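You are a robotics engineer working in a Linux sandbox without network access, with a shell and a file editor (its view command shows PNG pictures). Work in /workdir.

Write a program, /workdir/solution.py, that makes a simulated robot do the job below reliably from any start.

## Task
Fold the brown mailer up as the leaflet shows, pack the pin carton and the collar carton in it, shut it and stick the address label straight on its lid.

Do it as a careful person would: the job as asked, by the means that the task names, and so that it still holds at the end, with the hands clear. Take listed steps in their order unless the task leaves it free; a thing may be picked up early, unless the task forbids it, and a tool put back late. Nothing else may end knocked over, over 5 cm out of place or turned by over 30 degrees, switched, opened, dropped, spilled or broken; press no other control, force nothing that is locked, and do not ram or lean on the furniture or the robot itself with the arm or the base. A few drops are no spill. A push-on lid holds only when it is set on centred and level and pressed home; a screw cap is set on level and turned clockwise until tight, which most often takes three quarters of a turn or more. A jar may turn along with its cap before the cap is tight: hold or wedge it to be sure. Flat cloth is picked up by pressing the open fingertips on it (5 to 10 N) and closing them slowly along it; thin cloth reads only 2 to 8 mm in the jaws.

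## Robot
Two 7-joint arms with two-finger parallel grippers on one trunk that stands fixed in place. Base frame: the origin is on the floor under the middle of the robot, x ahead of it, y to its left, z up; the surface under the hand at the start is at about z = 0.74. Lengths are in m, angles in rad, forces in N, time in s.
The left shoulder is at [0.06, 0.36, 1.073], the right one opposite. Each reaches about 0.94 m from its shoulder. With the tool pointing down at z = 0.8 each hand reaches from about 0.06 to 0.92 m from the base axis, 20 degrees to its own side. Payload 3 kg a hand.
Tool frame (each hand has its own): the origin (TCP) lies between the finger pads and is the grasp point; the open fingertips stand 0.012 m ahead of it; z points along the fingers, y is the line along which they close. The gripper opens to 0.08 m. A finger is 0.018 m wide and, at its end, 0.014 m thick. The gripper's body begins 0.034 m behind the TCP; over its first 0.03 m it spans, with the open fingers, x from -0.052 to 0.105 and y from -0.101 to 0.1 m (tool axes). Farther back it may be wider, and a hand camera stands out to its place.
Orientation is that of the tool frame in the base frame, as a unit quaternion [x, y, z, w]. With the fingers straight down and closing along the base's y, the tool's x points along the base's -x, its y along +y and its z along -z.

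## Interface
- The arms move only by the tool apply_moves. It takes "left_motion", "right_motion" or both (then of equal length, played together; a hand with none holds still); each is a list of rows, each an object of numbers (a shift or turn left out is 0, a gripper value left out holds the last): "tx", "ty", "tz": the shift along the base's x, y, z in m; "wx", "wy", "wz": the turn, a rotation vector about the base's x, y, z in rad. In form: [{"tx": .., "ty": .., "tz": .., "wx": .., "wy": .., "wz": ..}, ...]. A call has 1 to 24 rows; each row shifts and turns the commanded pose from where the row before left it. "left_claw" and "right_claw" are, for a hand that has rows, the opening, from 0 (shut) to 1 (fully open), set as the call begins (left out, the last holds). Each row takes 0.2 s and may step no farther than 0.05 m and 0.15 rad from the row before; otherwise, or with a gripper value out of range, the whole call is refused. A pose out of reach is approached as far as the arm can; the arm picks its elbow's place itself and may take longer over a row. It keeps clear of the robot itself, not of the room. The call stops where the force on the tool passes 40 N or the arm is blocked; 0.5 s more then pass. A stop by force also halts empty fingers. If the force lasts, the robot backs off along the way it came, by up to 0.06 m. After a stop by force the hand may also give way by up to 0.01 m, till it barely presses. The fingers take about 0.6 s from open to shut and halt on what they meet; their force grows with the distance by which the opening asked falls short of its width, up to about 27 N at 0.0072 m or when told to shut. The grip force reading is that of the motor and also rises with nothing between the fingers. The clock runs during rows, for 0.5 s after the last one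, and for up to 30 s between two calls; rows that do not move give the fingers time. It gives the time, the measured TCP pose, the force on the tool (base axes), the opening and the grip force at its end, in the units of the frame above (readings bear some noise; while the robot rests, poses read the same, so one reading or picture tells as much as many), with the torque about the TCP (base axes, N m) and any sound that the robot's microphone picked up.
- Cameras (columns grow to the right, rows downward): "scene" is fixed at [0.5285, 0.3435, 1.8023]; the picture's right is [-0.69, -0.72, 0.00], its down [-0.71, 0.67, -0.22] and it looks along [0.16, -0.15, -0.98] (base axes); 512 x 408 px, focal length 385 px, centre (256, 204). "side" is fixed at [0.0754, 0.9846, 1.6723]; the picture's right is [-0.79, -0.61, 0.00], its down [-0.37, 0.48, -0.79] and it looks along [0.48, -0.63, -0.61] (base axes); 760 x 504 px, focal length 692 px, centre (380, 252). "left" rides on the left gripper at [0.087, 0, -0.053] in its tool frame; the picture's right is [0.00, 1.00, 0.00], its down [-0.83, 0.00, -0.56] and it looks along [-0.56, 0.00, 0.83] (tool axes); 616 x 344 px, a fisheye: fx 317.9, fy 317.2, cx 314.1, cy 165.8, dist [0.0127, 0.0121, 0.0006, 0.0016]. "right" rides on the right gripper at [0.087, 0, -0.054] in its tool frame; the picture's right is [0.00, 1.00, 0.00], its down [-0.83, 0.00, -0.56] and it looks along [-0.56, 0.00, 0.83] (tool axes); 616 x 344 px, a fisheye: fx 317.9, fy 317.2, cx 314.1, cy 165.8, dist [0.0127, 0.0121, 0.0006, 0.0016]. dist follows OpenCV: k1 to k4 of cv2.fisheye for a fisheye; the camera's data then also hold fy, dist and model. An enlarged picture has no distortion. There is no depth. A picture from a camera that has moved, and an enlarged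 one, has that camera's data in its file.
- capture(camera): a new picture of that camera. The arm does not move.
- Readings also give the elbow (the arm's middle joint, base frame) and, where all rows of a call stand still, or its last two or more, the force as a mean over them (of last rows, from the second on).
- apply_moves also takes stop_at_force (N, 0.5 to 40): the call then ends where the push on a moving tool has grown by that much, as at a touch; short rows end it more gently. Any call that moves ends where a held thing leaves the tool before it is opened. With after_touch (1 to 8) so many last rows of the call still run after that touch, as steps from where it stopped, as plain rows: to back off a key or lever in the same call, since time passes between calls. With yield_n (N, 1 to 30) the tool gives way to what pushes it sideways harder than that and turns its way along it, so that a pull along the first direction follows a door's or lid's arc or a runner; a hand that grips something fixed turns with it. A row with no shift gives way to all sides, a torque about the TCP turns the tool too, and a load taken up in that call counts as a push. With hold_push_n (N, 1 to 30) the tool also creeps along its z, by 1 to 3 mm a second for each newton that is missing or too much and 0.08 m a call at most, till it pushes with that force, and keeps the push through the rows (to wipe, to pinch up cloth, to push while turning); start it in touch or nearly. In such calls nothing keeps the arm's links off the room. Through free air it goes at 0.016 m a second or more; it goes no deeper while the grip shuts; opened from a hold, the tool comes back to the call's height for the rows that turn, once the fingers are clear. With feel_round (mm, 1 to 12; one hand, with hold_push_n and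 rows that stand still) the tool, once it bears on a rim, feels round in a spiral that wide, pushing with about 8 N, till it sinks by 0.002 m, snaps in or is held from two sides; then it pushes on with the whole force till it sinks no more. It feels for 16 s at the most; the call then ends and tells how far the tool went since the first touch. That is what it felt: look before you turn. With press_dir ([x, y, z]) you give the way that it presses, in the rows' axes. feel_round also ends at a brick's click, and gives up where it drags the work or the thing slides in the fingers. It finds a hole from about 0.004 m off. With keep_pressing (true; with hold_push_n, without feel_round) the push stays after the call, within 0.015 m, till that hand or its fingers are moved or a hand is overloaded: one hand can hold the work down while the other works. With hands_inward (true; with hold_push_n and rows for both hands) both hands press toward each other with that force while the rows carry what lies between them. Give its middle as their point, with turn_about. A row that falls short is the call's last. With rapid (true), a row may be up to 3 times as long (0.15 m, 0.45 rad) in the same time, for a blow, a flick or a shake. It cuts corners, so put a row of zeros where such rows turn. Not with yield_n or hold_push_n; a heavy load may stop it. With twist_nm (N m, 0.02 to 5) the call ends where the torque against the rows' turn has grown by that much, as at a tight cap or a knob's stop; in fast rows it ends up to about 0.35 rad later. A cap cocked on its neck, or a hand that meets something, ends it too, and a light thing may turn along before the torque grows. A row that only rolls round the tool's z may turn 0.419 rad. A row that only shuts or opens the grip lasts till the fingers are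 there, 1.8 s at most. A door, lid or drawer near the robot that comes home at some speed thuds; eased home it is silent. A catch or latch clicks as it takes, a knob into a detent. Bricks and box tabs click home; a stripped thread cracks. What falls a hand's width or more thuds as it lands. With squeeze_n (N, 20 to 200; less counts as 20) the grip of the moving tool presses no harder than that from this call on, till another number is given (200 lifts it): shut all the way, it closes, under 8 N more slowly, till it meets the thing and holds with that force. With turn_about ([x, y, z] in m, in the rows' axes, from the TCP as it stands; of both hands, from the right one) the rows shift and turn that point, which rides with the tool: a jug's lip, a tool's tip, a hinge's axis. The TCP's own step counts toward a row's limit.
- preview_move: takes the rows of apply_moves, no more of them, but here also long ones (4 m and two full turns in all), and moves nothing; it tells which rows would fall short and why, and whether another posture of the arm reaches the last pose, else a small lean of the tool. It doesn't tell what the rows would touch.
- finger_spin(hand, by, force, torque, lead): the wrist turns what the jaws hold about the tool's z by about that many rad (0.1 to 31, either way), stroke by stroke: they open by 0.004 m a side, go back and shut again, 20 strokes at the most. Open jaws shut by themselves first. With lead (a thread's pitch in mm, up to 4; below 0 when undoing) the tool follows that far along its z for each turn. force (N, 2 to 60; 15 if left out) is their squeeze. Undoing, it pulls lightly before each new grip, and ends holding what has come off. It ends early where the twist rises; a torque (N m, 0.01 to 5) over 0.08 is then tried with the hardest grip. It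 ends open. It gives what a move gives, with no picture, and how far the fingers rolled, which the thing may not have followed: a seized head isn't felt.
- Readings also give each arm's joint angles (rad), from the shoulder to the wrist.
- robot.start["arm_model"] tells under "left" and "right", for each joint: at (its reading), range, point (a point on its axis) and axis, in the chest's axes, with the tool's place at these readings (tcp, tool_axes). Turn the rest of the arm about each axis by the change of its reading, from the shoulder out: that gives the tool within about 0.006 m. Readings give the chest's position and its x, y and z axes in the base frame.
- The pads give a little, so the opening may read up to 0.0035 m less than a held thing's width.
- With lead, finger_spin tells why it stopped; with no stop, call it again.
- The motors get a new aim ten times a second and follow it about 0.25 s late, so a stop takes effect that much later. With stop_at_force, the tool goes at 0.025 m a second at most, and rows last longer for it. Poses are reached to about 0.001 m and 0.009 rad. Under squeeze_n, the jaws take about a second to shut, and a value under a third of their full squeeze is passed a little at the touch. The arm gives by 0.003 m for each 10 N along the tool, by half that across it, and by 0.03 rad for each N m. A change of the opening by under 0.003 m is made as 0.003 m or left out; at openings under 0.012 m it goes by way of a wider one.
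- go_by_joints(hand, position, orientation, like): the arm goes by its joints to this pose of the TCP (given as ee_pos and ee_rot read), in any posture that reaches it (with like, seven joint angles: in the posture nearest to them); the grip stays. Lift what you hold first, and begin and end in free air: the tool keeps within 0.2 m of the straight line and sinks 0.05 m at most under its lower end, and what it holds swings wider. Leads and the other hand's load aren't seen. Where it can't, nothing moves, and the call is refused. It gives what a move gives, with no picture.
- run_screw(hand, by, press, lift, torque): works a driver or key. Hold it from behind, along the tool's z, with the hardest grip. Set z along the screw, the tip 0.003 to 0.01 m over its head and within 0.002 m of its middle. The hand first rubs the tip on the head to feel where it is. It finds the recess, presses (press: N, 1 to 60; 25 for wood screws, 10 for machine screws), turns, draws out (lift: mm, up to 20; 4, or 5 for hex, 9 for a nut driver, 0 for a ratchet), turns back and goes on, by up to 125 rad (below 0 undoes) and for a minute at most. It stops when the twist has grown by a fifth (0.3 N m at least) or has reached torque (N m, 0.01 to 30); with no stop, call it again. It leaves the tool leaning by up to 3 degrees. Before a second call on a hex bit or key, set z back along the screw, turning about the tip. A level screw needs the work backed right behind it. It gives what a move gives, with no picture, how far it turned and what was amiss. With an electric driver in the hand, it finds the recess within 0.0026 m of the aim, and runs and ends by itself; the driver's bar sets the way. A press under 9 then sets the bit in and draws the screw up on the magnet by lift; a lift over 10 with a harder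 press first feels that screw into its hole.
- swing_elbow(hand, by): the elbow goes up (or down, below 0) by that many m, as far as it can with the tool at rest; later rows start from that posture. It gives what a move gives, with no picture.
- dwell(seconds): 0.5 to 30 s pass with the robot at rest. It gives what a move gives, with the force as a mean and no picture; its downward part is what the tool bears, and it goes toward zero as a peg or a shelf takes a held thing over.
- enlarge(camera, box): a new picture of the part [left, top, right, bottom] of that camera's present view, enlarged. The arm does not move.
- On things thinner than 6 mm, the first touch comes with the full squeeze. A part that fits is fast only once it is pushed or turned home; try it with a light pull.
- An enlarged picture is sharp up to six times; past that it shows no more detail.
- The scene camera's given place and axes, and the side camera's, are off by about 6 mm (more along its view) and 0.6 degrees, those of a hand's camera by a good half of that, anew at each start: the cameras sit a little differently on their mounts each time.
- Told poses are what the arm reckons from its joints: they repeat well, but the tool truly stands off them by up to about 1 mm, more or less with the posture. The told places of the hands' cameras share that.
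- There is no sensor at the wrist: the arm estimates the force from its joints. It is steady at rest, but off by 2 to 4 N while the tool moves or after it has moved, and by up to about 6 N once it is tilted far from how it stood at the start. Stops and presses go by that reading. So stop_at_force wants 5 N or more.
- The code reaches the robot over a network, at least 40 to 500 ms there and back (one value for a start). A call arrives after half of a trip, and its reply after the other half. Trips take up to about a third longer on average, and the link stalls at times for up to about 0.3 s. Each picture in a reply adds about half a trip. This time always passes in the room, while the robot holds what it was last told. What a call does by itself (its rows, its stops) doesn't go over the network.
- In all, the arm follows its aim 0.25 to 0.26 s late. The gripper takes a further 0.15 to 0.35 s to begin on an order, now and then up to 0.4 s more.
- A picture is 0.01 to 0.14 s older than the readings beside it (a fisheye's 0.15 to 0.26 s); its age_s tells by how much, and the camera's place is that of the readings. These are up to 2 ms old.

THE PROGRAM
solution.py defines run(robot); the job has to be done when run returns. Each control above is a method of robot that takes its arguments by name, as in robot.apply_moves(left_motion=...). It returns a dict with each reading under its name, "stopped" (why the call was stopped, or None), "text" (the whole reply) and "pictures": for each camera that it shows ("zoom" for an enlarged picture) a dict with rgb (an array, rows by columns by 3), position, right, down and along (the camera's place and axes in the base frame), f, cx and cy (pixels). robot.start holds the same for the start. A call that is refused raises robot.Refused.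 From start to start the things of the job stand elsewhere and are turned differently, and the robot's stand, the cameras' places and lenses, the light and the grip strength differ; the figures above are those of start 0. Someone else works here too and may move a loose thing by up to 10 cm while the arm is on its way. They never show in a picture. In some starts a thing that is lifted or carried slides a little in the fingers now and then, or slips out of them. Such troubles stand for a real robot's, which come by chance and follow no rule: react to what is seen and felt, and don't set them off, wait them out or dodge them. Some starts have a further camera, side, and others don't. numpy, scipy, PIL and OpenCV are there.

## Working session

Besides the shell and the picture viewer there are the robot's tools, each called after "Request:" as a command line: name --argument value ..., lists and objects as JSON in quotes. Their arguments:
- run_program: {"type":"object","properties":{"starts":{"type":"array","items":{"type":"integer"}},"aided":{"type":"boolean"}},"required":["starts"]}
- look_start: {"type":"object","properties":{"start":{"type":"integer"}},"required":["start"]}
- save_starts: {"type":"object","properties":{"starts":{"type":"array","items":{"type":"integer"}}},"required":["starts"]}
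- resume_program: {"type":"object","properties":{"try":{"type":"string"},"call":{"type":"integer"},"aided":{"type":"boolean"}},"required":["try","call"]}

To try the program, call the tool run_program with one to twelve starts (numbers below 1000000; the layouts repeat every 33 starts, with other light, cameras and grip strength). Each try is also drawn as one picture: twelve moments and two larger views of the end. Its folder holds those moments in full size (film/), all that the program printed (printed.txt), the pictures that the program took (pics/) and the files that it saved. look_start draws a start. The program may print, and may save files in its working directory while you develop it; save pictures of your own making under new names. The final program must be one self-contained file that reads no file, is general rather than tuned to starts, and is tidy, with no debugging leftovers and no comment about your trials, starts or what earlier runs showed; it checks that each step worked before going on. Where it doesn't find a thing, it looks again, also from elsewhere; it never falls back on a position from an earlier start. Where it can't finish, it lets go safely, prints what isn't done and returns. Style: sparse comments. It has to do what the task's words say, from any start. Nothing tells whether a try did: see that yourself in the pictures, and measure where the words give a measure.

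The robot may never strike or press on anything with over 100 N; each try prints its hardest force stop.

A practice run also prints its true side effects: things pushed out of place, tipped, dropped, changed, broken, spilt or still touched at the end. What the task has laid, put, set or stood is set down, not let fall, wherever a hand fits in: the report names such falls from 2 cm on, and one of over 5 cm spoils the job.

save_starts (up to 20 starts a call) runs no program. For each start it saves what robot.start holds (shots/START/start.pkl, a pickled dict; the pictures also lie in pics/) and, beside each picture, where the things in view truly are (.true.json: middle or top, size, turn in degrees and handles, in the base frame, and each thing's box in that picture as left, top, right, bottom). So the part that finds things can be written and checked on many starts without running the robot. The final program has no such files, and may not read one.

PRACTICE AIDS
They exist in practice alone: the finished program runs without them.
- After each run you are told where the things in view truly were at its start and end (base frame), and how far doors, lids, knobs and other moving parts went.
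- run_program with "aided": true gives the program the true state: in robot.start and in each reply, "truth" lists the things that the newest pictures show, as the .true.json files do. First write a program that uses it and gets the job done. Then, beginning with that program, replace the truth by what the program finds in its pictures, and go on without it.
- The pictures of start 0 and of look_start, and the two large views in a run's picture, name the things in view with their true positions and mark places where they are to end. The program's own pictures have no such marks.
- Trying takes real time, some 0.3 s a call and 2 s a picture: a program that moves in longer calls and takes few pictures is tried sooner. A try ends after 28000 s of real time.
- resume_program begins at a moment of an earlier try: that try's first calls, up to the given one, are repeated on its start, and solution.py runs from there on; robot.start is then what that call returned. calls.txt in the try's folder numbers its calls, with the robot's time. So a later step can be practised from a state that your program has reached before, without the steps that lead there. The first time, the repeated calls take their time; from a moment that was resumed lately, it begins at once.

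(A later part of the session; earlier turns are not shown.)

View /workdir/dev/a.png

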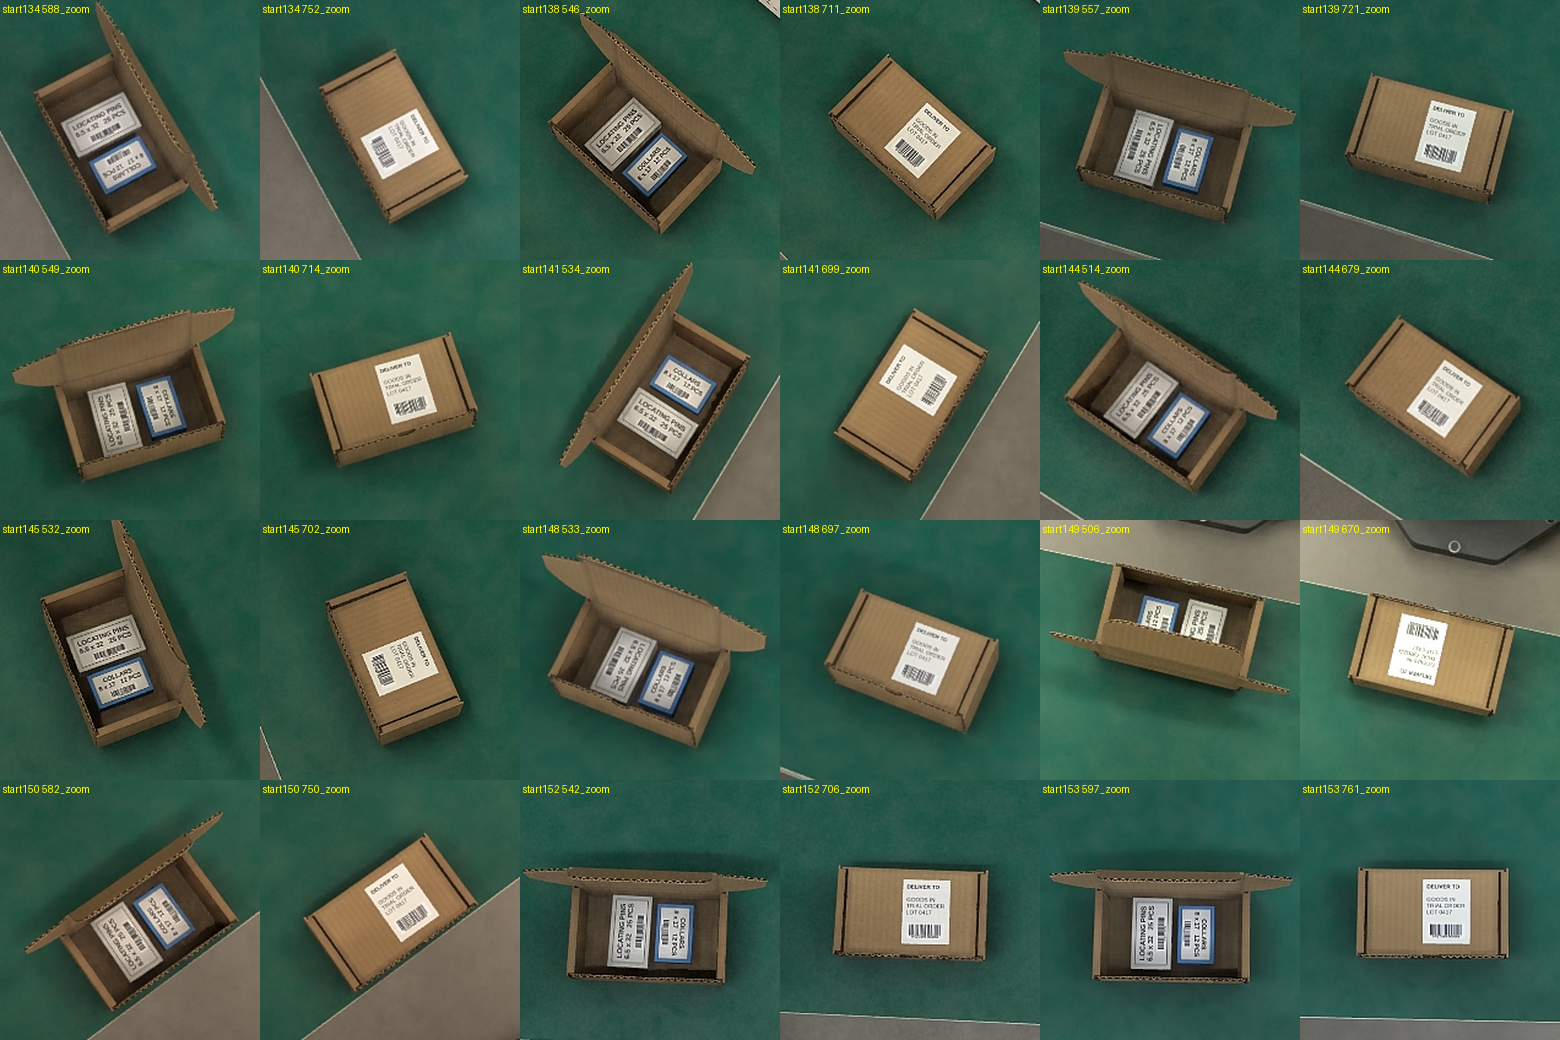

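Request:
run_program --starts '[154,155,156,157,158,159,160,161,162,163,164,133]' --aided false

```text
start 154: the program ran to its end; ended at 1479 s after 737 calls; force stops 0; side effects: none; picture: runs/081_start154/film.png
truly, at the start (base frame, m): brown mailer middle [0.638, 0.187, 0.741], turned -35.0 degrees; pin carton middle [0.531, 0.405, 0.75], turned -151.0 degrees; brown mailer inside top [0.64, 0.19, 0.743], turned -35.0 degrees; collar carton middle [0.796, 0.471, 0.749], turned -180.0 degrees; address label middle [0.608, -0.156, 0.815], turned -75.0 degrees; brown mailer left inner wall middle [0.484, 0.296, 0.741], turned to -0.0 degrees (shut 90.0, open 0.0); brown mailer left wall top middle [0.512, 0.276, 0.741], turned to -0.0 degrees (shut 90.0, open 0.0); brown mailer left back ear middle [0.597, 0.315, 0.741], turned to 0.0 degrees (shut 90.0, open 0.0); brown mailer left outer wall middle [0.54, 0.256, 0.741], turned to -0.0 degrees (shut 90.0, open 0.0); brown mailer left lid wing middle [0.651, 0.379, 0.741], turned to 0.0 degrees (shut 90.0, open 0.0); brown mailer left front ear middle [0.503, 0.182, 0.741], turned to -0.0 degrees (shut 90.0, open 0.0); brown mailer back wall middle [0.686, 0.255, 0.741], turned to -0.0 degrees (shut 90.0, open 0.0); brown mailer lid middle [0.733, 0.321, 0.741], turned to -0.0 degrees (shut 90.0, open 0.0); label feeder middle [0.652, -0.144, 0.777], turned -75.0 degrees; brown mailer front wall middle [0.59, 0.119, 0.741], turned to 0.0 degrees (shut 90.0, open 0.0); brown mailer tuck flap middle [0.778, 0.384, 0.741], turned to -0.0 degrees (shut 90.0, open 0.0)
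truly, at the end (base frame, m): brown mailer middle [0.522, 0.239, 0.741], turned -91.0 degrees; pin carton middle [0.527, 0.264, 0.753], turned 178.0 degrees; brown mailer inside top [0.526, 0.239, 0.743], turned -91.0 degrees; collar carton middle [0.525, 0.211, 0.752], turned 179.0 degrees; address label middle [0.521, 0.222, 0.804], turned -91.0 degrees; brown mailer lid middle [0.522, 0.239, 0.802], turned to 91.5 degrees (shut 90.0, open 0.0); brown mailer front wall middle [0.47, 0.24, 0.773], turned to 89.3 degrees (shut 90.0, open 0.0); brown mailer back wall middle [0.573, 0.239, 0.773], turned to 91.0 degrees (shut 90.0, open 0.0); brown mailer tuck flap middle [0.473, 0.24, 0.772], turned to 88.1 degrees (shut 90.0, open 0.0); brown mailer right wall top middle [0.521, 0.154, 0.805], turned to 89.9 degrees (shut 90.0, open 0.0); brown mailer right lid wing middle [0.523, 0.164, 0.779], turned to 92.8 degrees (shut 90.0, open 0.0); brown mailer right back ear middle [0.549, 0.154, 0.771], turned to 89.5 degrees (shut 90.0, open 0.0); brown mailer right inner wall middle [0.521, 0.158, 0.774], turned to 89.4 degrees (shut 90.0, open 0.0); brown mailer left wall top middle [0.523, 0.325, 0.804], turned to 91.4 degrees (shut 90.0, open 0.0); brown mailer right outer wall middle [0.521, 0.151, 0.773], turned to 89.6 degrees (shut 90.0, open 0.0); brown mailer left front ear middle [0.494, 0.325, 0.772], turned to 89.4 degrees (shut 90.0, open 0.0)
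truly, parts that move: brown mailer left inner wall turns from 90 (shut) to 0 (open) degrees: -0 at the start, -0 to 111.1 on the way, 88 at the end; brown mailer left wall top turns from 90 (shut) to 0 (open) degrees: -0 at the start, -0.7 to 98.1 on the way, 91.4 at the end; brown mailer left back ear turns from 90 (shut) to 0 (open) degrees: 0 at the start, -26.5 to 148.3 on the way, 89.5 at the end; brown mailer left outer wall turns from 90 (shut) to 0 (open) degrees: -0 at the start, -1.4 to 90.4 on the way, 89.6 at the end; brown mailer left lid wing turns from 90 (shut) to 0 (open) degrees: 0 at the start, 0 to 158.9 on the way, 92.7 at the end; brown mailer left front ear turns from 90 (shut) to 0 (open) degrees: -0 at the start, -28.2 to 151.3 on the way, 89.4 at the end; brown mailer back wall turns from 90 (shut) to 0 (open) degrees: -0 at the start, -0 to 147.7 on the way, 91 at the end; brown mailer lid turns from 90 (shut) to 0 (open) degrees: -0 at the start, -3.4 to 91.5 on the way, 91.5 at the end
While trying to set the pin carton aside: it slipped out of the left hand.
While trying to set the pin carton aside: the fingers missed the pin carton.
While trying to pack the pin carton: it slipped out of the left hand.
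While trying to pack the collar carton: it slipped out of the left hand.
Stopped: the right hand fell short. Not done: stick the label on.

start 155: the program ran to its end; ended at 1663 s after 663 calls; force stops 0; side effects: none; picture: runs/081_start155/film.png
truly, at the start (base frame, m): brown mailer middle [0.517, -0.037, 0.741], turned -132.0 degrees; pin carton middle [0.448, 0.312, 0.75], turned -155.0 degrees; brown mailer inside top [0.52, -0.04, 0.743], turned -132.0 degrees; collar carton middle [0.462, 0.183, 0.749], turned 148.0 degrees; address label middle [0.637, -0.361, 0.815], turned -115.0 degrees; brown mailer right back ear middle [0.506, -0.172, 0.741], turned to 0.0 degrees (shut 90.0, open 0.0); brown mailer right lid wing middle [0.572, -0.221, 0.741], turned to 0.0 degrees (shut 90.0, open 0.0); brown mailer right wall top middle [0.413, -0.153, 0.741], turned to -0.0 degrees (shut 90.0, open 0.0); brown mailer right inner wall middle [0.391, -0.178, 0.741], turned to -0.0 degrees (shut 90.0, open 0.0); brown mailer right outer wall middle [0.437, -0.127, 0.741], turned to -0.0 degrees (shut 90.0, open 0.0); brown mailer left front ear middle [0.528, 0.097, 0.741], turned to -0.0 degrees (shut 90.0, open 0.0); brown mailer lid middle [0.639, -0.147, 0.741], turned to -0.0 degrees (shut 90.0, open 0.0); brown mailer back wall middle [0.579, -0.093, 0.741], turned to -0.0 degrees (shut 90.0, open 0.0); label feeder middle [0.678, -0.38, 0.777], turned -115.0 degrees; brown mailer left inner wall middle [0.643, 0.103, 0.741], turned to -0.0 degrees (shut 90.0, open 0.0); brown mailer left wall top middle [0.62, 0.078, 0.741], turned to -0.0 degrees (shut 90.0, open 0.0)
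truly, at the end (base frame, m): brown mailer middle [0.552, 0.015, 0.741], turned -90.0 degrees; pin carton middle [0.556, 0.041, 0.753], turned 179.0 degrees; brown mailer inside top [0.556, 0.015, 0.743], turned -90.0 degrees; collar carton middle [0.556, -0.014, 0.752], turned -180.0 degrees; address label middle [0.552, -0.001, 0.804], turned -88.0 degrees; label feeder middle [0.678, -0.379, 0.777], turned -115.0 degrees
truly, parts that move: brown mailer right back ear turns from 90 (shut) to 0 (open) degrees: 0 at the start, -27.1 to 150.5 on the way, 89.5 at the end; brown mailer right lid wing turns from 90 (shut) to 0 (open) degrees: 0 at the start, 0 to 158.7 on the way, 93.1 at the end; brown mailer right wall top turns from 90 (shut) to 0 (open) degrees: -0 at the start, -0 to 98.1 on the way, 92.7 at the end; brown mailer right inner wall turns from 90 (shut) to 0 (open) degrees: -0 at the start, -0 to 110.9 on the way, 86.6 at the end; brown mailer right outer wall turns from 90 (shut) to 0 (open) degrees: -0 at the start, -0.1 to 90.4 on the way, 89.6 at the end; brown mailer left front ear turns from 90 (shut) to 0 (open) degrees: -0 at the start, -35.5 to 152.5 on the way, 89.4 at the end; brown mailer lid turns from 90 (shut) to 0 (open) degrees: -0 at the start, -3.1 to 91.5 on the way, 91.5 at the end; brown mailer back wall turns from 90 (shut) to 0 (open) degrees: -0 at the start, -0 to 147.8 on the way, 91.2 at the end
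While trying to pack the pin carton: it slipped out of the left hand.

start 156: the program ran to its end; ended at 1410 s after 659 calls; force stops 1, the hardest at 40 N; side effects: none; picture: runs/081_start156/film.png
truly, at the start (base frame, m): brown mailer middle [0.647, 0.074, 0.741], turned 109.0 degrees; pin carton middle [0.621, 0.402, 0.75], turned 172.0 degrees; brown mailer inside top [0.643, 0.073, 0.743], turned 109.0 degrees; collar carton middle [0.479, 0.26, 0.749], turned -150.0 degrees; address label middle [0.601, -0.253, 0.815], turned -61.0 degrees; brown mailer right inner wall middle [0.586, 0.253, 0.741], turned to -0.0 degrees (shut 90.0, open 0.0); label feeder middle [0.64, -0.231, 0.777], turned -61.0 degrees; brown mailer right wall top middle [0.597, 0.221, 0.741], turned to -0.0 degrees (shut 90.0, open 0.0); brown mailer left lid wing middle [0.524, -0.074, 0.741], turned to 0.0 degrees (shut 90.0, open 0.0); brown mailer left back ear middle [0.605, -0.054, 0.741], turned to 0.0 degrees (shut 90.0, open 0.0); brown mailer right outer wall middle [0.608, 0.188, 0.741], turned to -0.0 degrees (shut 90.0, open 0.0); brown mailer right front ear middle [0.689, 0.203, 0.741], turned to -0.0 degrees (shut 90.0, open 0.0); brown mailer lid middle [0.491, 0.021, 0.741], turned to -0.0 degrees (shut 90.0, open 0.0); brown mailer left wall top middle [0.697, -0.072, 0.741], turned to -0.0 degrees (shut 90.0, open 0.0); brown mailer left outer wall middle [0.686, -0.039, 0.741], turned to -0.0 degrees (shut 90.0, open 0.0); brown mailer back wall middle [0.568, 0.047, 0.741], turned to -0.0 degrees (shut 90.0, open 0.0)
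truly, at the end (base frame, m): brown mailer middle [0.54, 0.158, 0.741], turned -89.0 degrees; pin carton middle [0.545, 0.183, 0.753], turned 179.0 degrees; brown mailer inside top [0.544, 0.158, 0.743], turned -89.0 degrees; collar carton middle [0.544, 0.13, 0.752], turned -179.0 degrees; address label middle [0.541, 0.142, 0.804], turned -89.0 degrees
truly, parts that move: brown mailer right inner wall turns from 90 (shut) to 0 (open) degrees: -0 at the start, -0 to 114.3 on the way, 89.6 at the end; brown mailer right wall top turns from 90 (shut) to 0 (open) degrees: -0 at the start, -0.2 to 97.3 on the way, 89.8 at the end; brown mailer left lid wing turns from 90 (shut) to 0 (open) degrees: 0 at the start, 0 to 159.1 on the way, 92.9 at the end; brown mailer left back ear turns from 90 (shut) to 0 (open) degrees: 0 at the start, -27.6 to 151.1 on the way, 89.5 at the end; brown mailer right outer wall turns from 90 (shut) to 0 (open) degrees: -0 at the start, -0.1 to 90.4 on the way, 89.6 at the end; brown mailer right front ear turns from 90 (shut) to 0 (open) degrees: -0 at the start, -31.7 to 151.4 on the way, 89.4 at the end; brown mailer lid turns from 90 (shut) to 0 (open) degrees: -0 at the start, -4.2 to 91.5 on the way, 91.5 at the end; brown mailer left wall top turns from 90 (shut) to 0 (open) degrees: -0 at the start, -0.5 to 98.3 on the way, 91.8 at the end
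While trying to roll a side wall in: the left hand was stopped.

start 157: the program ran to its end; ended at 1412 s after 618 calls; force stops 0; side effects: none; picture: runs/081_start157/film.png
truly, at the start (base frame, m): brown mailer middle [0.534, -0.007, 0.741], turned -75.0 degrees; pin carton middle [0.581, 0.301, 0.75], turned 58.0 degrees; brown mailer inside top [0.538, -0.005, 0.743], turned -75.0 degrees; collar carton middle [0.479, 0.336, 0.749], turned -125.0 degrees; address label middle [0.731, -0.239, 0.815], turned -102.0 degrees; brown mailer right outer wall middle [0.566, -0.122, 0.741], turned to -0.0 degrees (shut 90.0, open 0.0); brown mailer right wall top middle [0.575, -0.156, 0.741], turned to -0.0 degrees (shut 90.0, open 0.0); brown mailer right inner wall middle [0.584, -0.189, 0.741], turned to -0.0 degrees (shut 90.0, open 0.0); brown mailer right back ear middle [0.641, -0.089, 0.741], turned to 0.0 degrees (shut 90.0, open 0.0); brown mailer right front ear middle [0.484, -0.132, 0.741], turned to -0.0 degrees (shut 90.0, open 0.0); brown mailer back wall middle [0.614, 0.016, 0.741], turned to -0.0 degrees (shut 90.0, open 0.0); brown mailer front wall middle [0.454, -0.029, 0.741], turned to 0.0 degrees (shut 90.0, open 0.0); brown mailer right lid wing middle [0.719, -0.059, 0.741], turned to 0.0 degrees (shut 90.0, open 0.0); brown mailer left inner wall middle [0.484, 0.175, 0.741], turned to -0.0 degrees (shut 90.0, open 0.0); brown mailer lid middle [0.692, 0.037, 0.741], turned to -0.0 degrees (shut 90.0, open 0.0); label feeder middle [0.775, -0.248, 0.777], turned -102.0 degrees
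truly, at the end (base frame, m): brown mailer middle [0.527, -0.008, 0.741], turned -90.0 degrees; pin carton middle [0.53, 0.018, 0.753], turned 179.0 degrees; brown mailer inside top [0.531, -0.008, 0.743], turned -90.0 degrees; collar carton middle [0.528, -0.036, 0.752], turned 0.0 degrees; address label middle [0.529, -0.029, 0.804], turned -89.0 degrees
truly, parts that move: brown mailer right outer wall turns from 90 (shut) to 0 (open) degrees: -0 at the start, -0.1 to 90.4 on the way, 89.6 at the end; brown mailer right wall top turns from 90 (shut) to 0 (open) degrees: -0 at the start, -0.5 to 97.6 on the way, 90.7 at the end; brown mailer right inner wall turns from 90 (shut) to 0 (open) degrees: -0 at the start, -0 to 109.5 on the way, 88.6 at the end; brown mailer right back ear turns from 90 (shut) to 0 (open) degrees: 0 at the start, -27.8 to 148.9 on the way, 89.5 at the end; brown mailer right front ear turns from 90 (shut) to 0 (open) degrees: -0 at the start, -39.3 to 151.8 on the way, 89.4 at the end; brown mailer back wall turns from 90 (shut) to 0 (open) degrees: -0 at the start, -0.1 to 148.3 on the way, 91.2 at the end; brown mailer front wall turns from 90 (shut) to 0 (open) degrees: 0 at the start, 0 to 149.9 on the way, 89.2 at the end; brown mailer right lid wing turns from 90 (shut) to 0 (open) degrees: 0 at the start, 0 to 159.2 on the way, 93.1 at the end

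start 158: the program ran to its end; ended at 1436 s after 696 calls; force stops 0; side effects: none; picture: runs/081_start158/film.png
truly, at the start (base frame, m): brown mailer middle [0.586, -0.028, 0.741], turned 42.0 degrees; pin carton middle [0.771, 0.272, 0.75], turned 159.0 degrees; brown mailer inside top [0.584, -0.025, 0.743], turned 42.0 degrees; collar carton middle [0.596, 0.242, 0.749], turned 73.0 degrees; address label middle [0.763, -0.416, 0.815], turned -82.0 degrees; brown mailer left front ear middle [0.561, -0.161, 0.741], turned to -0.0 degrees (shut 90.0, open 0.0); brown mailer left outer wall middle [0.497, -0.108, 0.741], turned to -0.0 degrees (shut 90.0, open 0.0); brown mailer left wall top middle [0.471, -0.132, 0.741], turned to -0.0 degrees (shut 90.0, open 0.0); brown mailer left inner wall middle [0.446, -0.154, 0.741], turned to -0.0 degrees (shut 90.0, open 0.0); brown mailer front wall middle [0.642, -0.09, 0.741], turned to 0.0 degrees (shut 90.0, open 0.0); brown mailer left back ear middle [0.452, -0.039, 0.741], turned to 0.0 degrees (shut 90.0, open 0.0); brown mailer right lid wing middle [0.551, 0.161, 0.741], turned to 0.0 degrees (shut 90.0, open 0.0); brown mailer tuck flap middle [0.424, 0.152, 0.741], turned to -0.0 degrees (shut 90.0, open 0.0); brown mailer lid middle [0.476, 0.094, 0.741], turned to -0.0 degrees (shut 90.0, open 0.0); brown mailer back wall middle [0.531, 0.034, 0.741], turned to -0.0 degrees (shut 90.0, open 0.0); brown mailer right back ear middle [0.612, 0.104, 0.741], turned to 0.0 degrees (shut 90.0, open 0.0)
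truly, at the end (base frame, m): brown mailer middle [0.554, -0.003, 0.741], turned -91.0 degrees; pin carton middle [0.56, 0.022, 0.753], turned 177.0 degrees; brown mailer inside top [0.558, -0.003, 0.743], turned -91.0 degrees; collar carton middle [0.558, -0.031, 0.752], turned 178.0 degrees; address label middle [0.555, -0.018, 0.804], turned -91.0 degrees
truly, parts that move: brown mailer left front ear turns from 90 (shut) to 0 (open) degrees: -0 at the start, -27.9 to 149.2 on the way, 89.4 at the end; brown mailer left outer wall turns from 90 (shut) to 0 (open) degrees: -0 at the start, -1.5 to 90.4 on the way, 89.6 at the end; brown mailer left wall top turns from 90 (shut) to 0 (open) degrees: -0 at the start, -0.7 to 98.5 on the way, 91.5 at the end; brown mailer left inner wall turns from 90 (shut) to 0 (open) degrees: -0 at the start, -0 to 110.6 on the way, 87.9 at the end; brown mailer front wall turns from 90 (shut) to 0 (open) degrees: 0 at the start, 0 to 147.2 on the way, 89.2 at the end; brown mailer left back ear turns from 90 (shut) to 0 (open) degrees: 0 at the start, -24.7 to 150.7 on the way, 89.5 at the end; brown mailer right lid wing turns from 90 (shut) to 0 (open) degrees: 0 at the start, 0 to 156.7 on the way, 91.5 at the end; brown mailer tuck flap turns from 90 (shut) to 0 (open) degrees: -0 at the start, -0.1 to 113.5 on the way, 88.1 at the end
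While trying to set the pin carton aside: it slipped out of the left hand.
While trying to set the collar carton aside: the fingers missed the collar carton.
While trying to pack the pin carton: it slipped out of the left hand.

start 159: the program ran to its end; ended at 1597 s after 728 calls; force stops 1, the hardest at 40 N; side effects: none; picture: runs/081_start159/film.png
truly, at the start (base frame, m): brown mailer middle [0.539, -0.176, 0.741], turned -33.0 degrees; pin carton middle [0.46, 0.177, 0.75], turned 136.0 degrees; brown mailer inside top [0.541, -0.173, 0.743], turned -33.0 degrees; collar carton middle [0.664, 0.209, 0.749], turned 33.0 degrees; address label middle [0.638, -0.387, 0.815], turned -101.0 degrees; brown mailer front wall middle [0.493, -0.245, 0.741], turned to 0.0 degrees (shut 90.0, open 0.0); brown mailer left lid wing middle [0.546, 0.016, 0.741], turned to 0.0 degrees (shut 90.0, open 0.0); brown mailer left front ear middle [0.404, -0.185, 0.741], turned to -0.0 degrees (shut 90.0, open 0.0); brown mailer tuck flap middle [0.672, 0.026, 0.741], turned to -0.0 degrees (shut 90.0, open 0.0); brown mailer right front ear middle [0.584, -0.304, 0.741], turned to -0.0 degrees (shut 90.0, open 0.0); brown mailer left outer wall middle [0.439, -0.11, 0.741], turned to -0.0 degrees (shut 90.0, open 0.0); brown mailer lid middle [0.63, -0.039, 0.741], turned to -0.0 degrees (shut 90.0, open 0.0); brown mailer left wall top middle [0.41, -0.091, 0.741], turned to -0.0 degrees (shut 90.0, open 0.0); brown mailer right outer wall middle [0.639, -0.243, 0.741], turned to -0.0 degrees (shut 90.0, open 0.0); brown mailer left back ear middle [0.494, -0.049, 0.741], turned to 0.0 degrees (shut 90.0, open 0.0); brown mailer left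 inner wall middle [0.381, -0.072, 0.741], turned to -0.0 degrees (shut 90.0, open 0.0)
truly, at the end (base frame, m): brown mailer middle [0.56, 0.012, 0.741], turned -90.0 degrees; pin carton middle [0.563, 0.039, 0.753], turned 179.0 degrees; brown mailer inside top [0.564, 0.012, 0.743], turned -90.0 degrees; collar carton middle [0.564, -0.017, 0.752], turned 0.0 degrees; address label middle [0.561, -0.005, 0.804], turned -89.0 degrees; label feeder middle [0.682, -0.396, 0.777], turned -101.0 degrees
truly, parts that move: brown mailer front wall turns from 90 (shut) to 0 (open) degrees: 0 at the start, 0 to 150.6 on the way, 89.2 at the end; brown mailer left lid wing turns from 90 (shut) to 0 (open) degrees: 0 at the start, 0 to 158.6 on the way, 92.9 at the end; brown mailer left front ear turns from 90 (shut) to 0 (open) degrees: -0 at the start, -41.8 to 151 on the way, 89.4 at the end; brown mailer tuck flap turns from 90 (shut) to 0 (open) degrees: -0 at the start, -0 to 114.5 on the way, 88.1 at the end; brown mailer right front ear turns from 90 (shut) to 0 (open) degrees: -0 at the start, -41.8 to 150.9 on the way, 89.4 at the end; brown mailer left outer wall turns from 90 (shut) to 0 (open) degrees: -0 at the start, -1.6 to 90.4 on the way, 89.6 at the end; brown mailer lid turns from 90 (shut) to 0 (open) degrees: -0 at the start, -3.5 to 91.5 on the way, 91.5 at the end; brown mailer left wall top turns from 90 (shut) to 0 (open) degrees: -0 at the start, -0.7 to 98.8 on the way, 91.8 at the end
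While trying to set the collar carton aside: it slipped out of the left hand.
While trying to set the pin carton aside: it slipped out of the left hand.
While trying to pack the collar carton: it slipped out of the left hand.

start 160: the program ran to its end; ended at 1586 s after 678 calls; force stops 0; side effects: none; picture: runs/081_start160/film.png
truly, at the start (base frame, m): brown mailer middle [0.579, -0.011, 0.741], turned -34.0 degrees; pin carton middle [0.591, 0.33, 0.75], turned 95.0 degrees; brown mailer inside top [0.581, -0.007, 0.743], turned -34.0 degrees; collar carton middle [0.555, 0.467, 0.749], turned 70.0 degrees; address label middle [0.515, -0.243, 0.815], turned -102.0 degrees; label feeder middle [0.559, -0.253, 0.777], turned -102.0 degrees; brown mailer right front ear middle [0.622, -0.139, 0.741], turned to -0.0 degrees (shut 90.0, open 0.0); brown mailer front wall middle [0.533, -0.079, 0.741], turned to 0.0 degrees (shut 90.0, open 0.0); brown mailer left lid wing middle [0.589, 0.182, 0.741], turned to 0.0 degrees (shut 90.0, open 0.0); brown mailer right outer wall middle [0.678, -0.078, 0.741], turned to -0.0 degrees (shut 90.0, open 0.0); brown mailer right wall top middle [0.707, -0.098, 0.741], turned to -0.0 degrees (shut 90.0, open 0.0); brown mailer right inner wall middle [0.735, -0.117, 0.741], turned to -0.0 degrees (shut 90.0, open 0.0); brown mailer tuck flap middle [0.715, 0.19, 0.741], turned to -0.0 degrees (shut 90.0, open 0.0); brown mailer left back ear middle [0.536, 0.117, 0.741], turned to 0.0 degrees (shut 90.0, open 0.0); brown mailer lid middle [0.672, 0.125, 0.741], turned to -0.0 degrees (shut 90.0, open 0.0); brown mailer left front ear middle [0.444, -0.018, 0.741], turned to -0.0 degrees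 (shut 90.0, open 0.0)
truly, at the end (base frame, m): brown mailer middle [0.525, 0.166, 0.741], turned -92.0 degrees; pin carton middle [0.53, 0.191, 0.753], turned 177.0 degrees; brown mailer inside top [0.529, 0.166, 0.743], turned -92.0 degrees; collar carton middle [0.526, 0.138, 0.752], turned 177.0 degrees; address label middle [0.525, 0.148, 0.804], turned -93.0 degrees; label feeder middle [0.559, -0.253, 0.777], turned -102.0 degrees
truly, parts that move: brown mailer right front ear turns from 90 (shut) to 0 (open) degrees: -0 at the start, -41 to 151.4 on the way, 89.4 at the end; brown mailer front wall turns from 90 (shut) to 0 (open) degrees: 0 at the start, 0 to 150.3 on the way, 89.2 at the end; brown mailer left lid wing turns from 90 (shut) to 0 (open) degrees: 0 at the start, 0 to 159.8 on the way, 93.6 at the end; brown mailer right outer wall turns from 90 (shut) to 0 (open) degrees: -0 at the start, -0.2 to 90.4 on the way, 89.6 at the end; brown mailer right wall top turns from 90 (shut) to 0 (open) degrees: -0 at the start, -0.6 to 97.3 on the way, 89.5 at the end; brown mailer right inner wall turns from 90 (shut) to 0 (open) degrees: -0 at the start, -0 to 113.7 on the way, 89.8 at the end; brown mailer tuck flap turns from 90 (shut) to 0 (open) degrees: -0 at the start, -0 to 116.4 on the way, 88.1 at the end; brown mailer left back ear turns from 90 (shut) to 0 (open) degrees: 0 at the start, -26.3 to 150 on the way, 89.5 at the end
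While trying to pack the collar carton: the fingers missed the collar carton.

start 161: the program ran to its end; ended at 1357 s after 645 calls; force stops 0; side effects: none; picture: runs/081_start161/film.png
truly, at the start (base frame, m): brown mailer middle [0.549, 0.139, 0.741], turned 141.0 degrees; pin carton middle [0.556, 0.499, 0.75], turned -60.0 degrees; brown mailer inside top [0.547, 0.136, 0.743], turned 141.0 degrees; collar carton middle [0.578, 0.396, 0.749], turned -171.0 degrees; address label middle [0.704, -0.221, 0.815], turned -104.0 degrees; brown mailer left back ear middle [0.582, 0.008, 0.741], turned to 0.0 degrees (shut 90.0, open 0.0); brown mailer left lid wing middle [0.524, -0.051, 0.741], turned to 0.0 degrees (shut 90.0, open 0.0); brown mailer left outer wall middle [0.643, 0.064, 0.741], turned to -0.0 degrees (shut 90.0, open 0.0); brown mailer back wall middle [0.497, 0.075, 0.741], turned to -0.0 degrees (shut 90.0, open 0.0); brown mailer left wall top middle [0.67, 0.042, 0.741], turned to -0.0 degrees (shut 90.0, open 0.0); brown mailer lid middle [0.446, 0.012, 0.741], turned to -0.0 degrees (shut 90.0, open 0.0); brown mailer left inner wall middle [0.696, 0.021, 0.741], turned to -0.0 degrees (shut 90.0, open 0.0); brown mailer left front ear middle [0.684, 0.135, 0.741], turned to -0.0 degrees (shut 90.0, open 0.0); brown mailer tuck flap middle [0.397, -0.049, 0.741], turned to -0.0 degrees (shut 90.0, open 0.0); brown mailer front wall middle [0.601, 0.204, 0.741], turned to 0.0 degrees (shut 90.0, open 0.0); brown mailer right back ear middle [0.414, 0.144, 0.741], turned to 0.0 degrees (shut 90.0, open 0.0)
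truly, at the end (base frame, m): brown mailer middle [0.537, 0.114, 0.741], turned -90.0 degrees; pin carton middle [0.541, 0.141, 0.753], turned -2.0 degrees; brown mailer inside top [0.541, 0.114, 0.743], turned -90.0 degrees; collar carton middle [0.54, 0.085, 0.752], turned -180.0 degrees; address label middle [0.537, 0.097, 0.804], turned -90.0 degrees
truly, parts that move: brown mailer left back ear turns from 90 (shut) to 0 (open) degrees: 0 at the start, -27.7 to 148.2 on the way, 89.5 at the end; brown mailer left lid wing turns from 90 (shut) to 0 (open) degrees: 0 at the start, 0 to 159.4 on the way, 93.2 at the end; brown mailer left outer wall turns from 90 (shut) to 0 (open) degrees: -0 at the start, -1.3 to 90.4 on the way, 89.6 at the end; brown mailer back wall turns from 90 (shut) to 0 (open) degrees: -0 at the start, -0 to 148 on the way, 91.2 at the end; brown mailer left wall top turns from 90 (shut) to 0 (open) degrees: -0 at the start, -0.1 to 97.3 on the way, 91.4 at the end; brown mailer lid turns from 90 (shut) to 0 (open) degrees: -0 at the start, -3.8 to 91.5 on the way, 91.5 at the end; brown mailer left inner wall turns from 90 (shut) to 0 (open) degrees: -0 at the start, -0 to 109.9 on the way, 87.9 at the end; brown mailer left front ear turns from 90 (shut) to 0 (open) degrees: -0 at the start, -37.5 to 152.5 on the way, 89.4 at the end

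start 162: the program ran to its end; ended at 1475 s after 650 calls; force stops 0; side effects: none; picture: runs/081_start162/film.png
truly, at the start (base frame, m): brown mailer middle [0.639, 0.178, 0.741], turned 124.0 degrees; pin carton middle [0.567, 0.478, 0.75], turned -89.0 degrees; brown mailer inside top [0.636, 0.176, 0.743], turned 124.0 degrees; collar carton middle [0.938, 0.34, 0.749], turned -26.0 degrees; address label middle [0.644, -0.134, 0.815], turned -74.0 degrees; label feeder middle [0.688, -0.122, 0.777], turned -74.0 degrees; brown mailer right inner wall middle [0.533, 0.334, 0.741], turned to -0.0 degrees (shut 90.0, open 0.0); brown mailer left lid wing middle [0.56, 0.003, 0.741], turned to 0.0 degrees (shut 90.0, open 0.0); brown mailer right wall top middle [0.552, 0.306, 0.741], turned to -0.0 degrees (shut 90.0, open 0.0); brown mailer left back ear middle [0.632, 0.043, 0.741], turned to 0.0 degrees (shut 90.0, open 0.0); brown mailer right outer wall middle [0.572, 0.277, 0.741], turned to -0.0 degrees (shut 90.0, open 0.0); brown mailer left inner wall middle [0.746, 0.022, 0.741], turned to -0.0 degrees (shut 90.0, open 0.0); brown mailer left wall top middle [0.727, 0.05, 0.741], turned to -0.0 degrees (shut 90.0, open 0.0); brown mailer right front ear middle [0.646, 0.313, 0.741], turned to -0.0 degrees (shut 90.0, open 0.0); brown mailer right back ear middle [0.511, 0.221, 0.741], turned to 0.0 degrees (shut 90.0, open 0.0); brown mailer left outer wall middle [0.707, 0.079, 0.741], turned to -0.0 degrees (shut 90.0, open 0.0)
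truly, at the end (base frame, m): brown mailer middle [0.534, 0.235, 0.741], turned -90.0 degrees; pin carton middle [0.539, 0.261, 0.753], turned -2.0 degrees; brown mailer inside top [0.538, 0.235, 0.743], turned -90.0 degrees; collar carton middle [0.537, 0.206, 0.752], turned 0.0 degrees; address label middle [0.536, 0.217, 0.804], turned -91.0 degrees; brown mailer left wall top middle [0.535, 0.32, 0.804], turned to 90.9 degrees (shut 90.0, open 0.0); brown mailer left front ear middle [0.506, 0.32, 0.772], turned to 89.4 degrees (shut 90.0, open 0.0); brown mailer left outer wall middle [0.535, 0.323, 0.773], turned to 89.6 degrees (shut 90.0, open 0.0); brown mailer left inner wall middle [0.535, 0.316, 0.774], turned to 88.4 degrees (shut 90.0, open 0.0); brown mailer left lid wing middle [0.536, 0.311, 0.779], turned to 91.8 degrees (shut 90.0, open 0.0); brown mailer left back ear middle [0.563, 0.32, 0.771], turned to 89.5 degrees (shut 90.0, open 0.0)
truly, parts that move: brown mailer right inner wall turns from 90 (shut) to 0 (open) degrees: -0 at the start, -0 to 112.1 on the way, 89.4 at the end; brown mailer left lid wing turns from 90 (shut) to 0 (open) degrees: 0 at the start, 0 to 159.2 on the way, 91.8 at the end; brown mailer right wall top turns from 90 (shut) to 0 (open) degrees: -0 at the start, -0.2 to 97.5 on the way, 89.9 at the end; brown mailer left back ear turns from 90 (shut) to 0 (open) degrees: 0 at the start, -27.3 to 150.2 on the way, 89.5 at the end; brown mailer right outer wall turns from 90 (shut) to 0 (open) degrees: -0 at the start, -0.1 to 90.4 on the way, 89.6 at the end; brown mailer left inner wall turns from 90 (shut) to 0 (open) degrees: -0 at the start, -0 to 111.5 on the way, 88.4 at the end; brown mailer left wall top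 turns from 90 (shut) to 0 (open) degrees: -0 at the start, -0.1 to 98.1 on the way, 90.9 at the end; brown mailer right front ear turns from 90 (shut) to 0 (open) degrees: -0 at the start, -27.3 to 149.4 on the way, 89.4 at the end

start 163: the program ran to its end; ended at 1377 s after 672 calls; force stops 0; side effects: none; picture: runs/081_start163/film.png
truly, at the start (base frame, m): brown mailer middle [0.671, 0.037, 0.741], turned 142.0 degrees; pin carton middle [0.643, 0.329, 0.75], turned 32.0 degrees; brown mailer inside top [0.668, 0.034, 0.743], turned 142.0 degrees; collar carton middle [0.752, 0.261, 0.749], turned -151.0 degrees; address label middle [0.624, -0.359, 0.815], turned -81.0 degrees; brown mailer left lid wing middle [0.647, -0.153, 0.741], turned to 0.0 degrees (shut 90.0, open 0.0); brown mailer left back ear middle [0.704, -0.093, 0.741], turned to 0.0 degrees (shut 90.0, open 0.0); brown mailer lid middle [0.568, -0.091, 0.741], turned to -0.0 degrees (shut 90.0, open 0.0); label feeder middle [0.669, -0.352, 0.777], turned -81.0 degrees; brown mailer tuck flap middle [0.52, -0.152, 0.741], turned to -0.0 degrees (shut 90.0, open 0.0); brown mailer back wall middle [0.619, -0.028, 0.741], turned to -0.0 degrees (shut 90.0, open 0.0); brown mailer right front ear middle [0.637, 0.168, 0.741], turned to -0.0 degrees (shut 90.0, open 0.0); brown mailer right inner wall middle [0.523, 0.155, 0.741], turned to -0.0 degrees (shut 90.0, open 0.0); brown mailer right wall top middle [0.549, 0.134, 0.741], turned to -0.0 degrees (shut 90.0, open 0.0); brown mailer left outer wall middle [0.765, -0.037, 0.741], turned to -0.0 degrees (shut 90.0, open 0.0); brown mailer left wall top middle [0.792, -0.059, 0.741], turned to -0.0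 degrees (shut 90.0, open 0.0)
truly, at the end (base frame, m): brown mailer middle [0.557, 0.047, 0.741], turned -90.0 degrees; pin carton middle [0.562, 0.074, 0.753], turned -1.0 degrees; brown mailer inside top [0.561, 0.047, 0.743], turned -90.0 degrees; collar carton middle [0.561, 0.02, 0.752], turned 180.0 degrees; address label middle [0.557, 0.031, 0.804], turned -91.0 degrees; label feeder middle [0.669, -0.352, 0.777], turned -81.0 degrees
truly, parts that move: brown mailer left lid wing turns from 90 (shut) to 0 (open) degrees: 0 at the start, 0 to 157.9 on the way, 90.5 at the end; brown mailer left back ear turns from 90 (shut) to 0 (open) degrees: 0 at the start, -23.1 to 149.3 on the way, 89.5 at the end; brown mailer lid turns from 90 (shut) to 0 (open) degrees: -0 at the start, -3.5 to 91.5 on the way, 91.5 at the end; brown mailer tuck flap turns from 90 (shut) to 0 (open) degrees: -0 at the start, -0 to 115.3 on the way, 88.1 at the end; brown mailer back wall turns from 90 (shut) to 0 (open) degrees: -0 at the start, -0 to 146.4 on the way, 91.2 at the end; brown mailer right front ear turns from 90 (shut) to 0 (open) degrees: -0 at the start, -41.7 to 150.6 on the way, 89.4 at the end; brown mailer right inner wall turns from 90 (shut) to 0 (open) degrees: -0 at the start, -0 to 110.4 on the way, 88.6 at the end; brown mailer right wall top turns from 90 (shut) to 0 (open) degrees: -0 at the start, -0.2 to 94.2 on the way, 90.8 at the end

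start 164: the program ran to its end; ended at 1662 s after 793 calls; force stops 1, the hardest at 40 N; side effects: none; picture: runs/081_start164/film.png
truly, at the start (base frame, m): brown mailer middle [0.525, 0.106, 0.741], turned 147.0 degrees; pin carton middle [0.667, 0.398, 0.75], turned 56.0 degrees; brown mailer inside top [0.522, 0.102, 0.743], turned 147.0 degrees; collar carton middle [0.465, 0.355, 0.749], turned 161.0 degrees; address label middle [0.695, -0.353, 0.815], turned -60.0 degrees; brown mailer left lid wing middle [0.519, -0.087, 0.741], turned to 0.0 degrees (shut 90.0, open 0.0); brown mailer left back ear middle [0.57, -0.021, 0.741], turned to 0.0 degrees (shut 90.0, open 0.0); brown mailer right front ear middle [0.479, 0.233, 0.741], turned to -0.0 degrees (shut 90.0, open 0.0); brown mailer left wall top middle [0.654, 0.021, 0.741], turned to -0.0 degrees (shut 90.0, open 0.0); brown mailer left inner wall middle [0.683, 0.003, 0.741], turned to -0.0 degrees (shut 90.0, open 0.0); brown mailer left outer wall middle [0.625, 0.04, 0.741], turned to -0.0 degrees (shut 90.0, open 0.0); brown mailer lid middle [0.435, -0.032, 0.741], turned to -0.0 degrees (shut 90.0, open 0.0); brown mailer right inner wall middle [0.366, 0.209, 0.741], turned to -0.0 degrees (shut 90.0, open 0.0); brown mailer right wall top middle [0.395, 0.19, 0.741], turned to -0.0 degrees (shut 90.0, open 0.0); brown mailer back wall middle [0.479, 0.036, 0.741], turned to -0.0 degrees (shut 90.0, open 0.0); brown mailer tuck flap middle [0.393, -0.097, 0.741], turned to -0.0 degrees (shut 90.0, open 0.0)
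truly, at the end (base frame, m): brown mailer middle [0.541, 0.019, 0.741], turned -91.0 degrees; pin carton middle [0.547, 0.043, 0.753], turned 178.0 degrees; brown mailer inside top [0.545, 0.019, 0.743], turned -91.0 degrees; collar carton middle [0.544, -0.01, 0.752], turned 179.0 degrees; address label middle [0.539, 0.001, 0.804], turned -90.0 degrees
truly, parts that move: brown mailer left lid wing turns from 90 (shut) to 0 (open) degrees: 0 at the start, 0 to 159 on the way, 92.6 at the end; brown mailer left back ear turns from 90 (shut) to 0 (open) degrees: 0 at the start, -24.1 to 148.7 on the way, 89.5 at the end; brown mailer right front ear turns from 90 (shut) to 0 (open) degrees: -0 at the start, -49.9 to 150.2 on the way, 89.4 at the end; brown mailer left wall top turns from 90 (shut) to 0 (open) degrees: -0 at the start, -0.2 to 98.8 on the way, 92.9 at the end; brown mailer left inner wall turns from 90 (shut) to 0 (open) degrees: -0 at the start, -0 to 108.7 on the way, 86.4 at the end; brown mailer left outer wall turns from 90 (shut) to 0 (open) degrees: -0 at the start, -1.3 to 90.4 on the way, 89.6 at the end; brown mailer lid turns from 90 (shut) to 0 (open) degrees: -0 at the start, -3.3 to 91.5 on the way, 91.5 at the end; brown mailer right inner wall turns from 90 (shut) to 0 (open) degrees: -0 at the start, -0 to 110.3 on the way, 86.3 at the end
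While trying to pack the collar carton: it slipped out of the left hand.
While trying to pack the collar carton: it slipped out of the left hand.

start 133: the program ran to its end; ended at 1545 s after 677 calls; force stops 0; side effects: none; picture: runs/081_start133/film.png
truly, at the start (base frame, m): brown mailer middle [0.5, -0.035, 0.741], turned 119.0 degrees; pin carton middle [0.412, 0.279, 0.75], turned -164.0 degrees; brown mailer inside top [0.497, -0.037, 0.743], turned 119.0 degrees; collar carton middle [0.696, 0.303, 0.749], turned -18.0 degrees; address label middle [0.436, -0.372, 0.815], turned -86.0 degrees; brown mailer right front ear middle [0.52, 0.099, 0.741], turned to -0.0 degrees (shut 90.0, open 0.0); brown mailer right inner wall middle [0.409, 0.13, 0.741], turned to -0.0 degrees (shut 90.0, open 0.0); brown mailer left inner wall middle [0.592, -0.2, 0.741], turned to -0.0 degrees (shut 90.0, open 0.0); brown mailer left wall top middle [0.575, -0.171, 0.741], turned to -0.0 degrees (shut 90.0, open 0.0); brown mailer left front ear middle [0.624, -0.09, 0.741], turned to -0.0 degrees (shut 90.0, open 0.0); brown mailer right wall top middle [0.425, 0.101, 0.741], turned to -0.0 degrees (shut 90.0, open 0.0); brown mailer left outer wall middle [0.558, -0.14, 0.741], turned to -0.0 degrees (shut 90.0, open 0.0); leaflet middle [0.854, -0.003, 0.873], turned -95.0 degrees; brown mailer right outer wall middle [0.442, 0.07, 0.741], turned to -0.0 degrees (shut 90.0, open 0.0); brown mailer left back ear middle [0.481, -0.169, 0.741], turned to 0.0 degrees (shut 90.0, open 0.0); label feeder middle [0.481, -0.369, 0.777], turned -86.0 degrees
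truly, at the end (base frame, m): brown mailer middle [0.539, 0.074, 0.741], turned -90.0 degrees; pin carton middle [0.545, 0.1, 0.753], turned 179.0 degrees; brown mailer inside top [0.543, 0.074, 0.743], turned -90.0 degrees; collar carton middle [0.543, 0.045, 0.752], turned 0.0 degrees; address label middle [0.54, 0.057, 0.804], turned -90.0 degrees; label feeder middle [0.481, -0.369, 0.777], turned -86.0 degrees
truly, parts that move: brown mailer right front ear turns from 90 (shut) to 0 (open) degrees: -0 at the start, -56.9 to 151.6 on the way, 89.4 at the end; brown mailer right inner wall turns from 90 (shut) to 0 (open) degrees: -0 at the start, -0 to 110.4 on the way, 88.5 at the end; brown mailer left inner wall turns from 90 (shut) to 0 (open) degrees: -0 at the start, -0 to 109.6 on the way, 89 at the end; brown mailer left wall top turns from 90 (shut) to 0 (open) degrees: -0 at the start, -0.5 to 98.5 on the way, 90.3 at the end; brown mailer left front ear turns from 90 (shut) to 0 (open) degrees: -0 at the start, -56.9 to 151.9 on the way, 89.4 at the end; brown mailer right wall top turns from 90 (shut) to 0 (open) degrees: -0 at the start, -0.6 to 96.2 on the way, 90.9 at the end; brown mailer left outer wall turns from 90 (shut) to 0 (open) degrees: -0 at the start, -1.9 to 90.4 on the way, 89.6 at the end; brown mailer right outer wall turns from 90 (shut) to 0 (open) degrees: -0 at the start, -0.1 to 90.4 on the way, 89.6 at the end
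```

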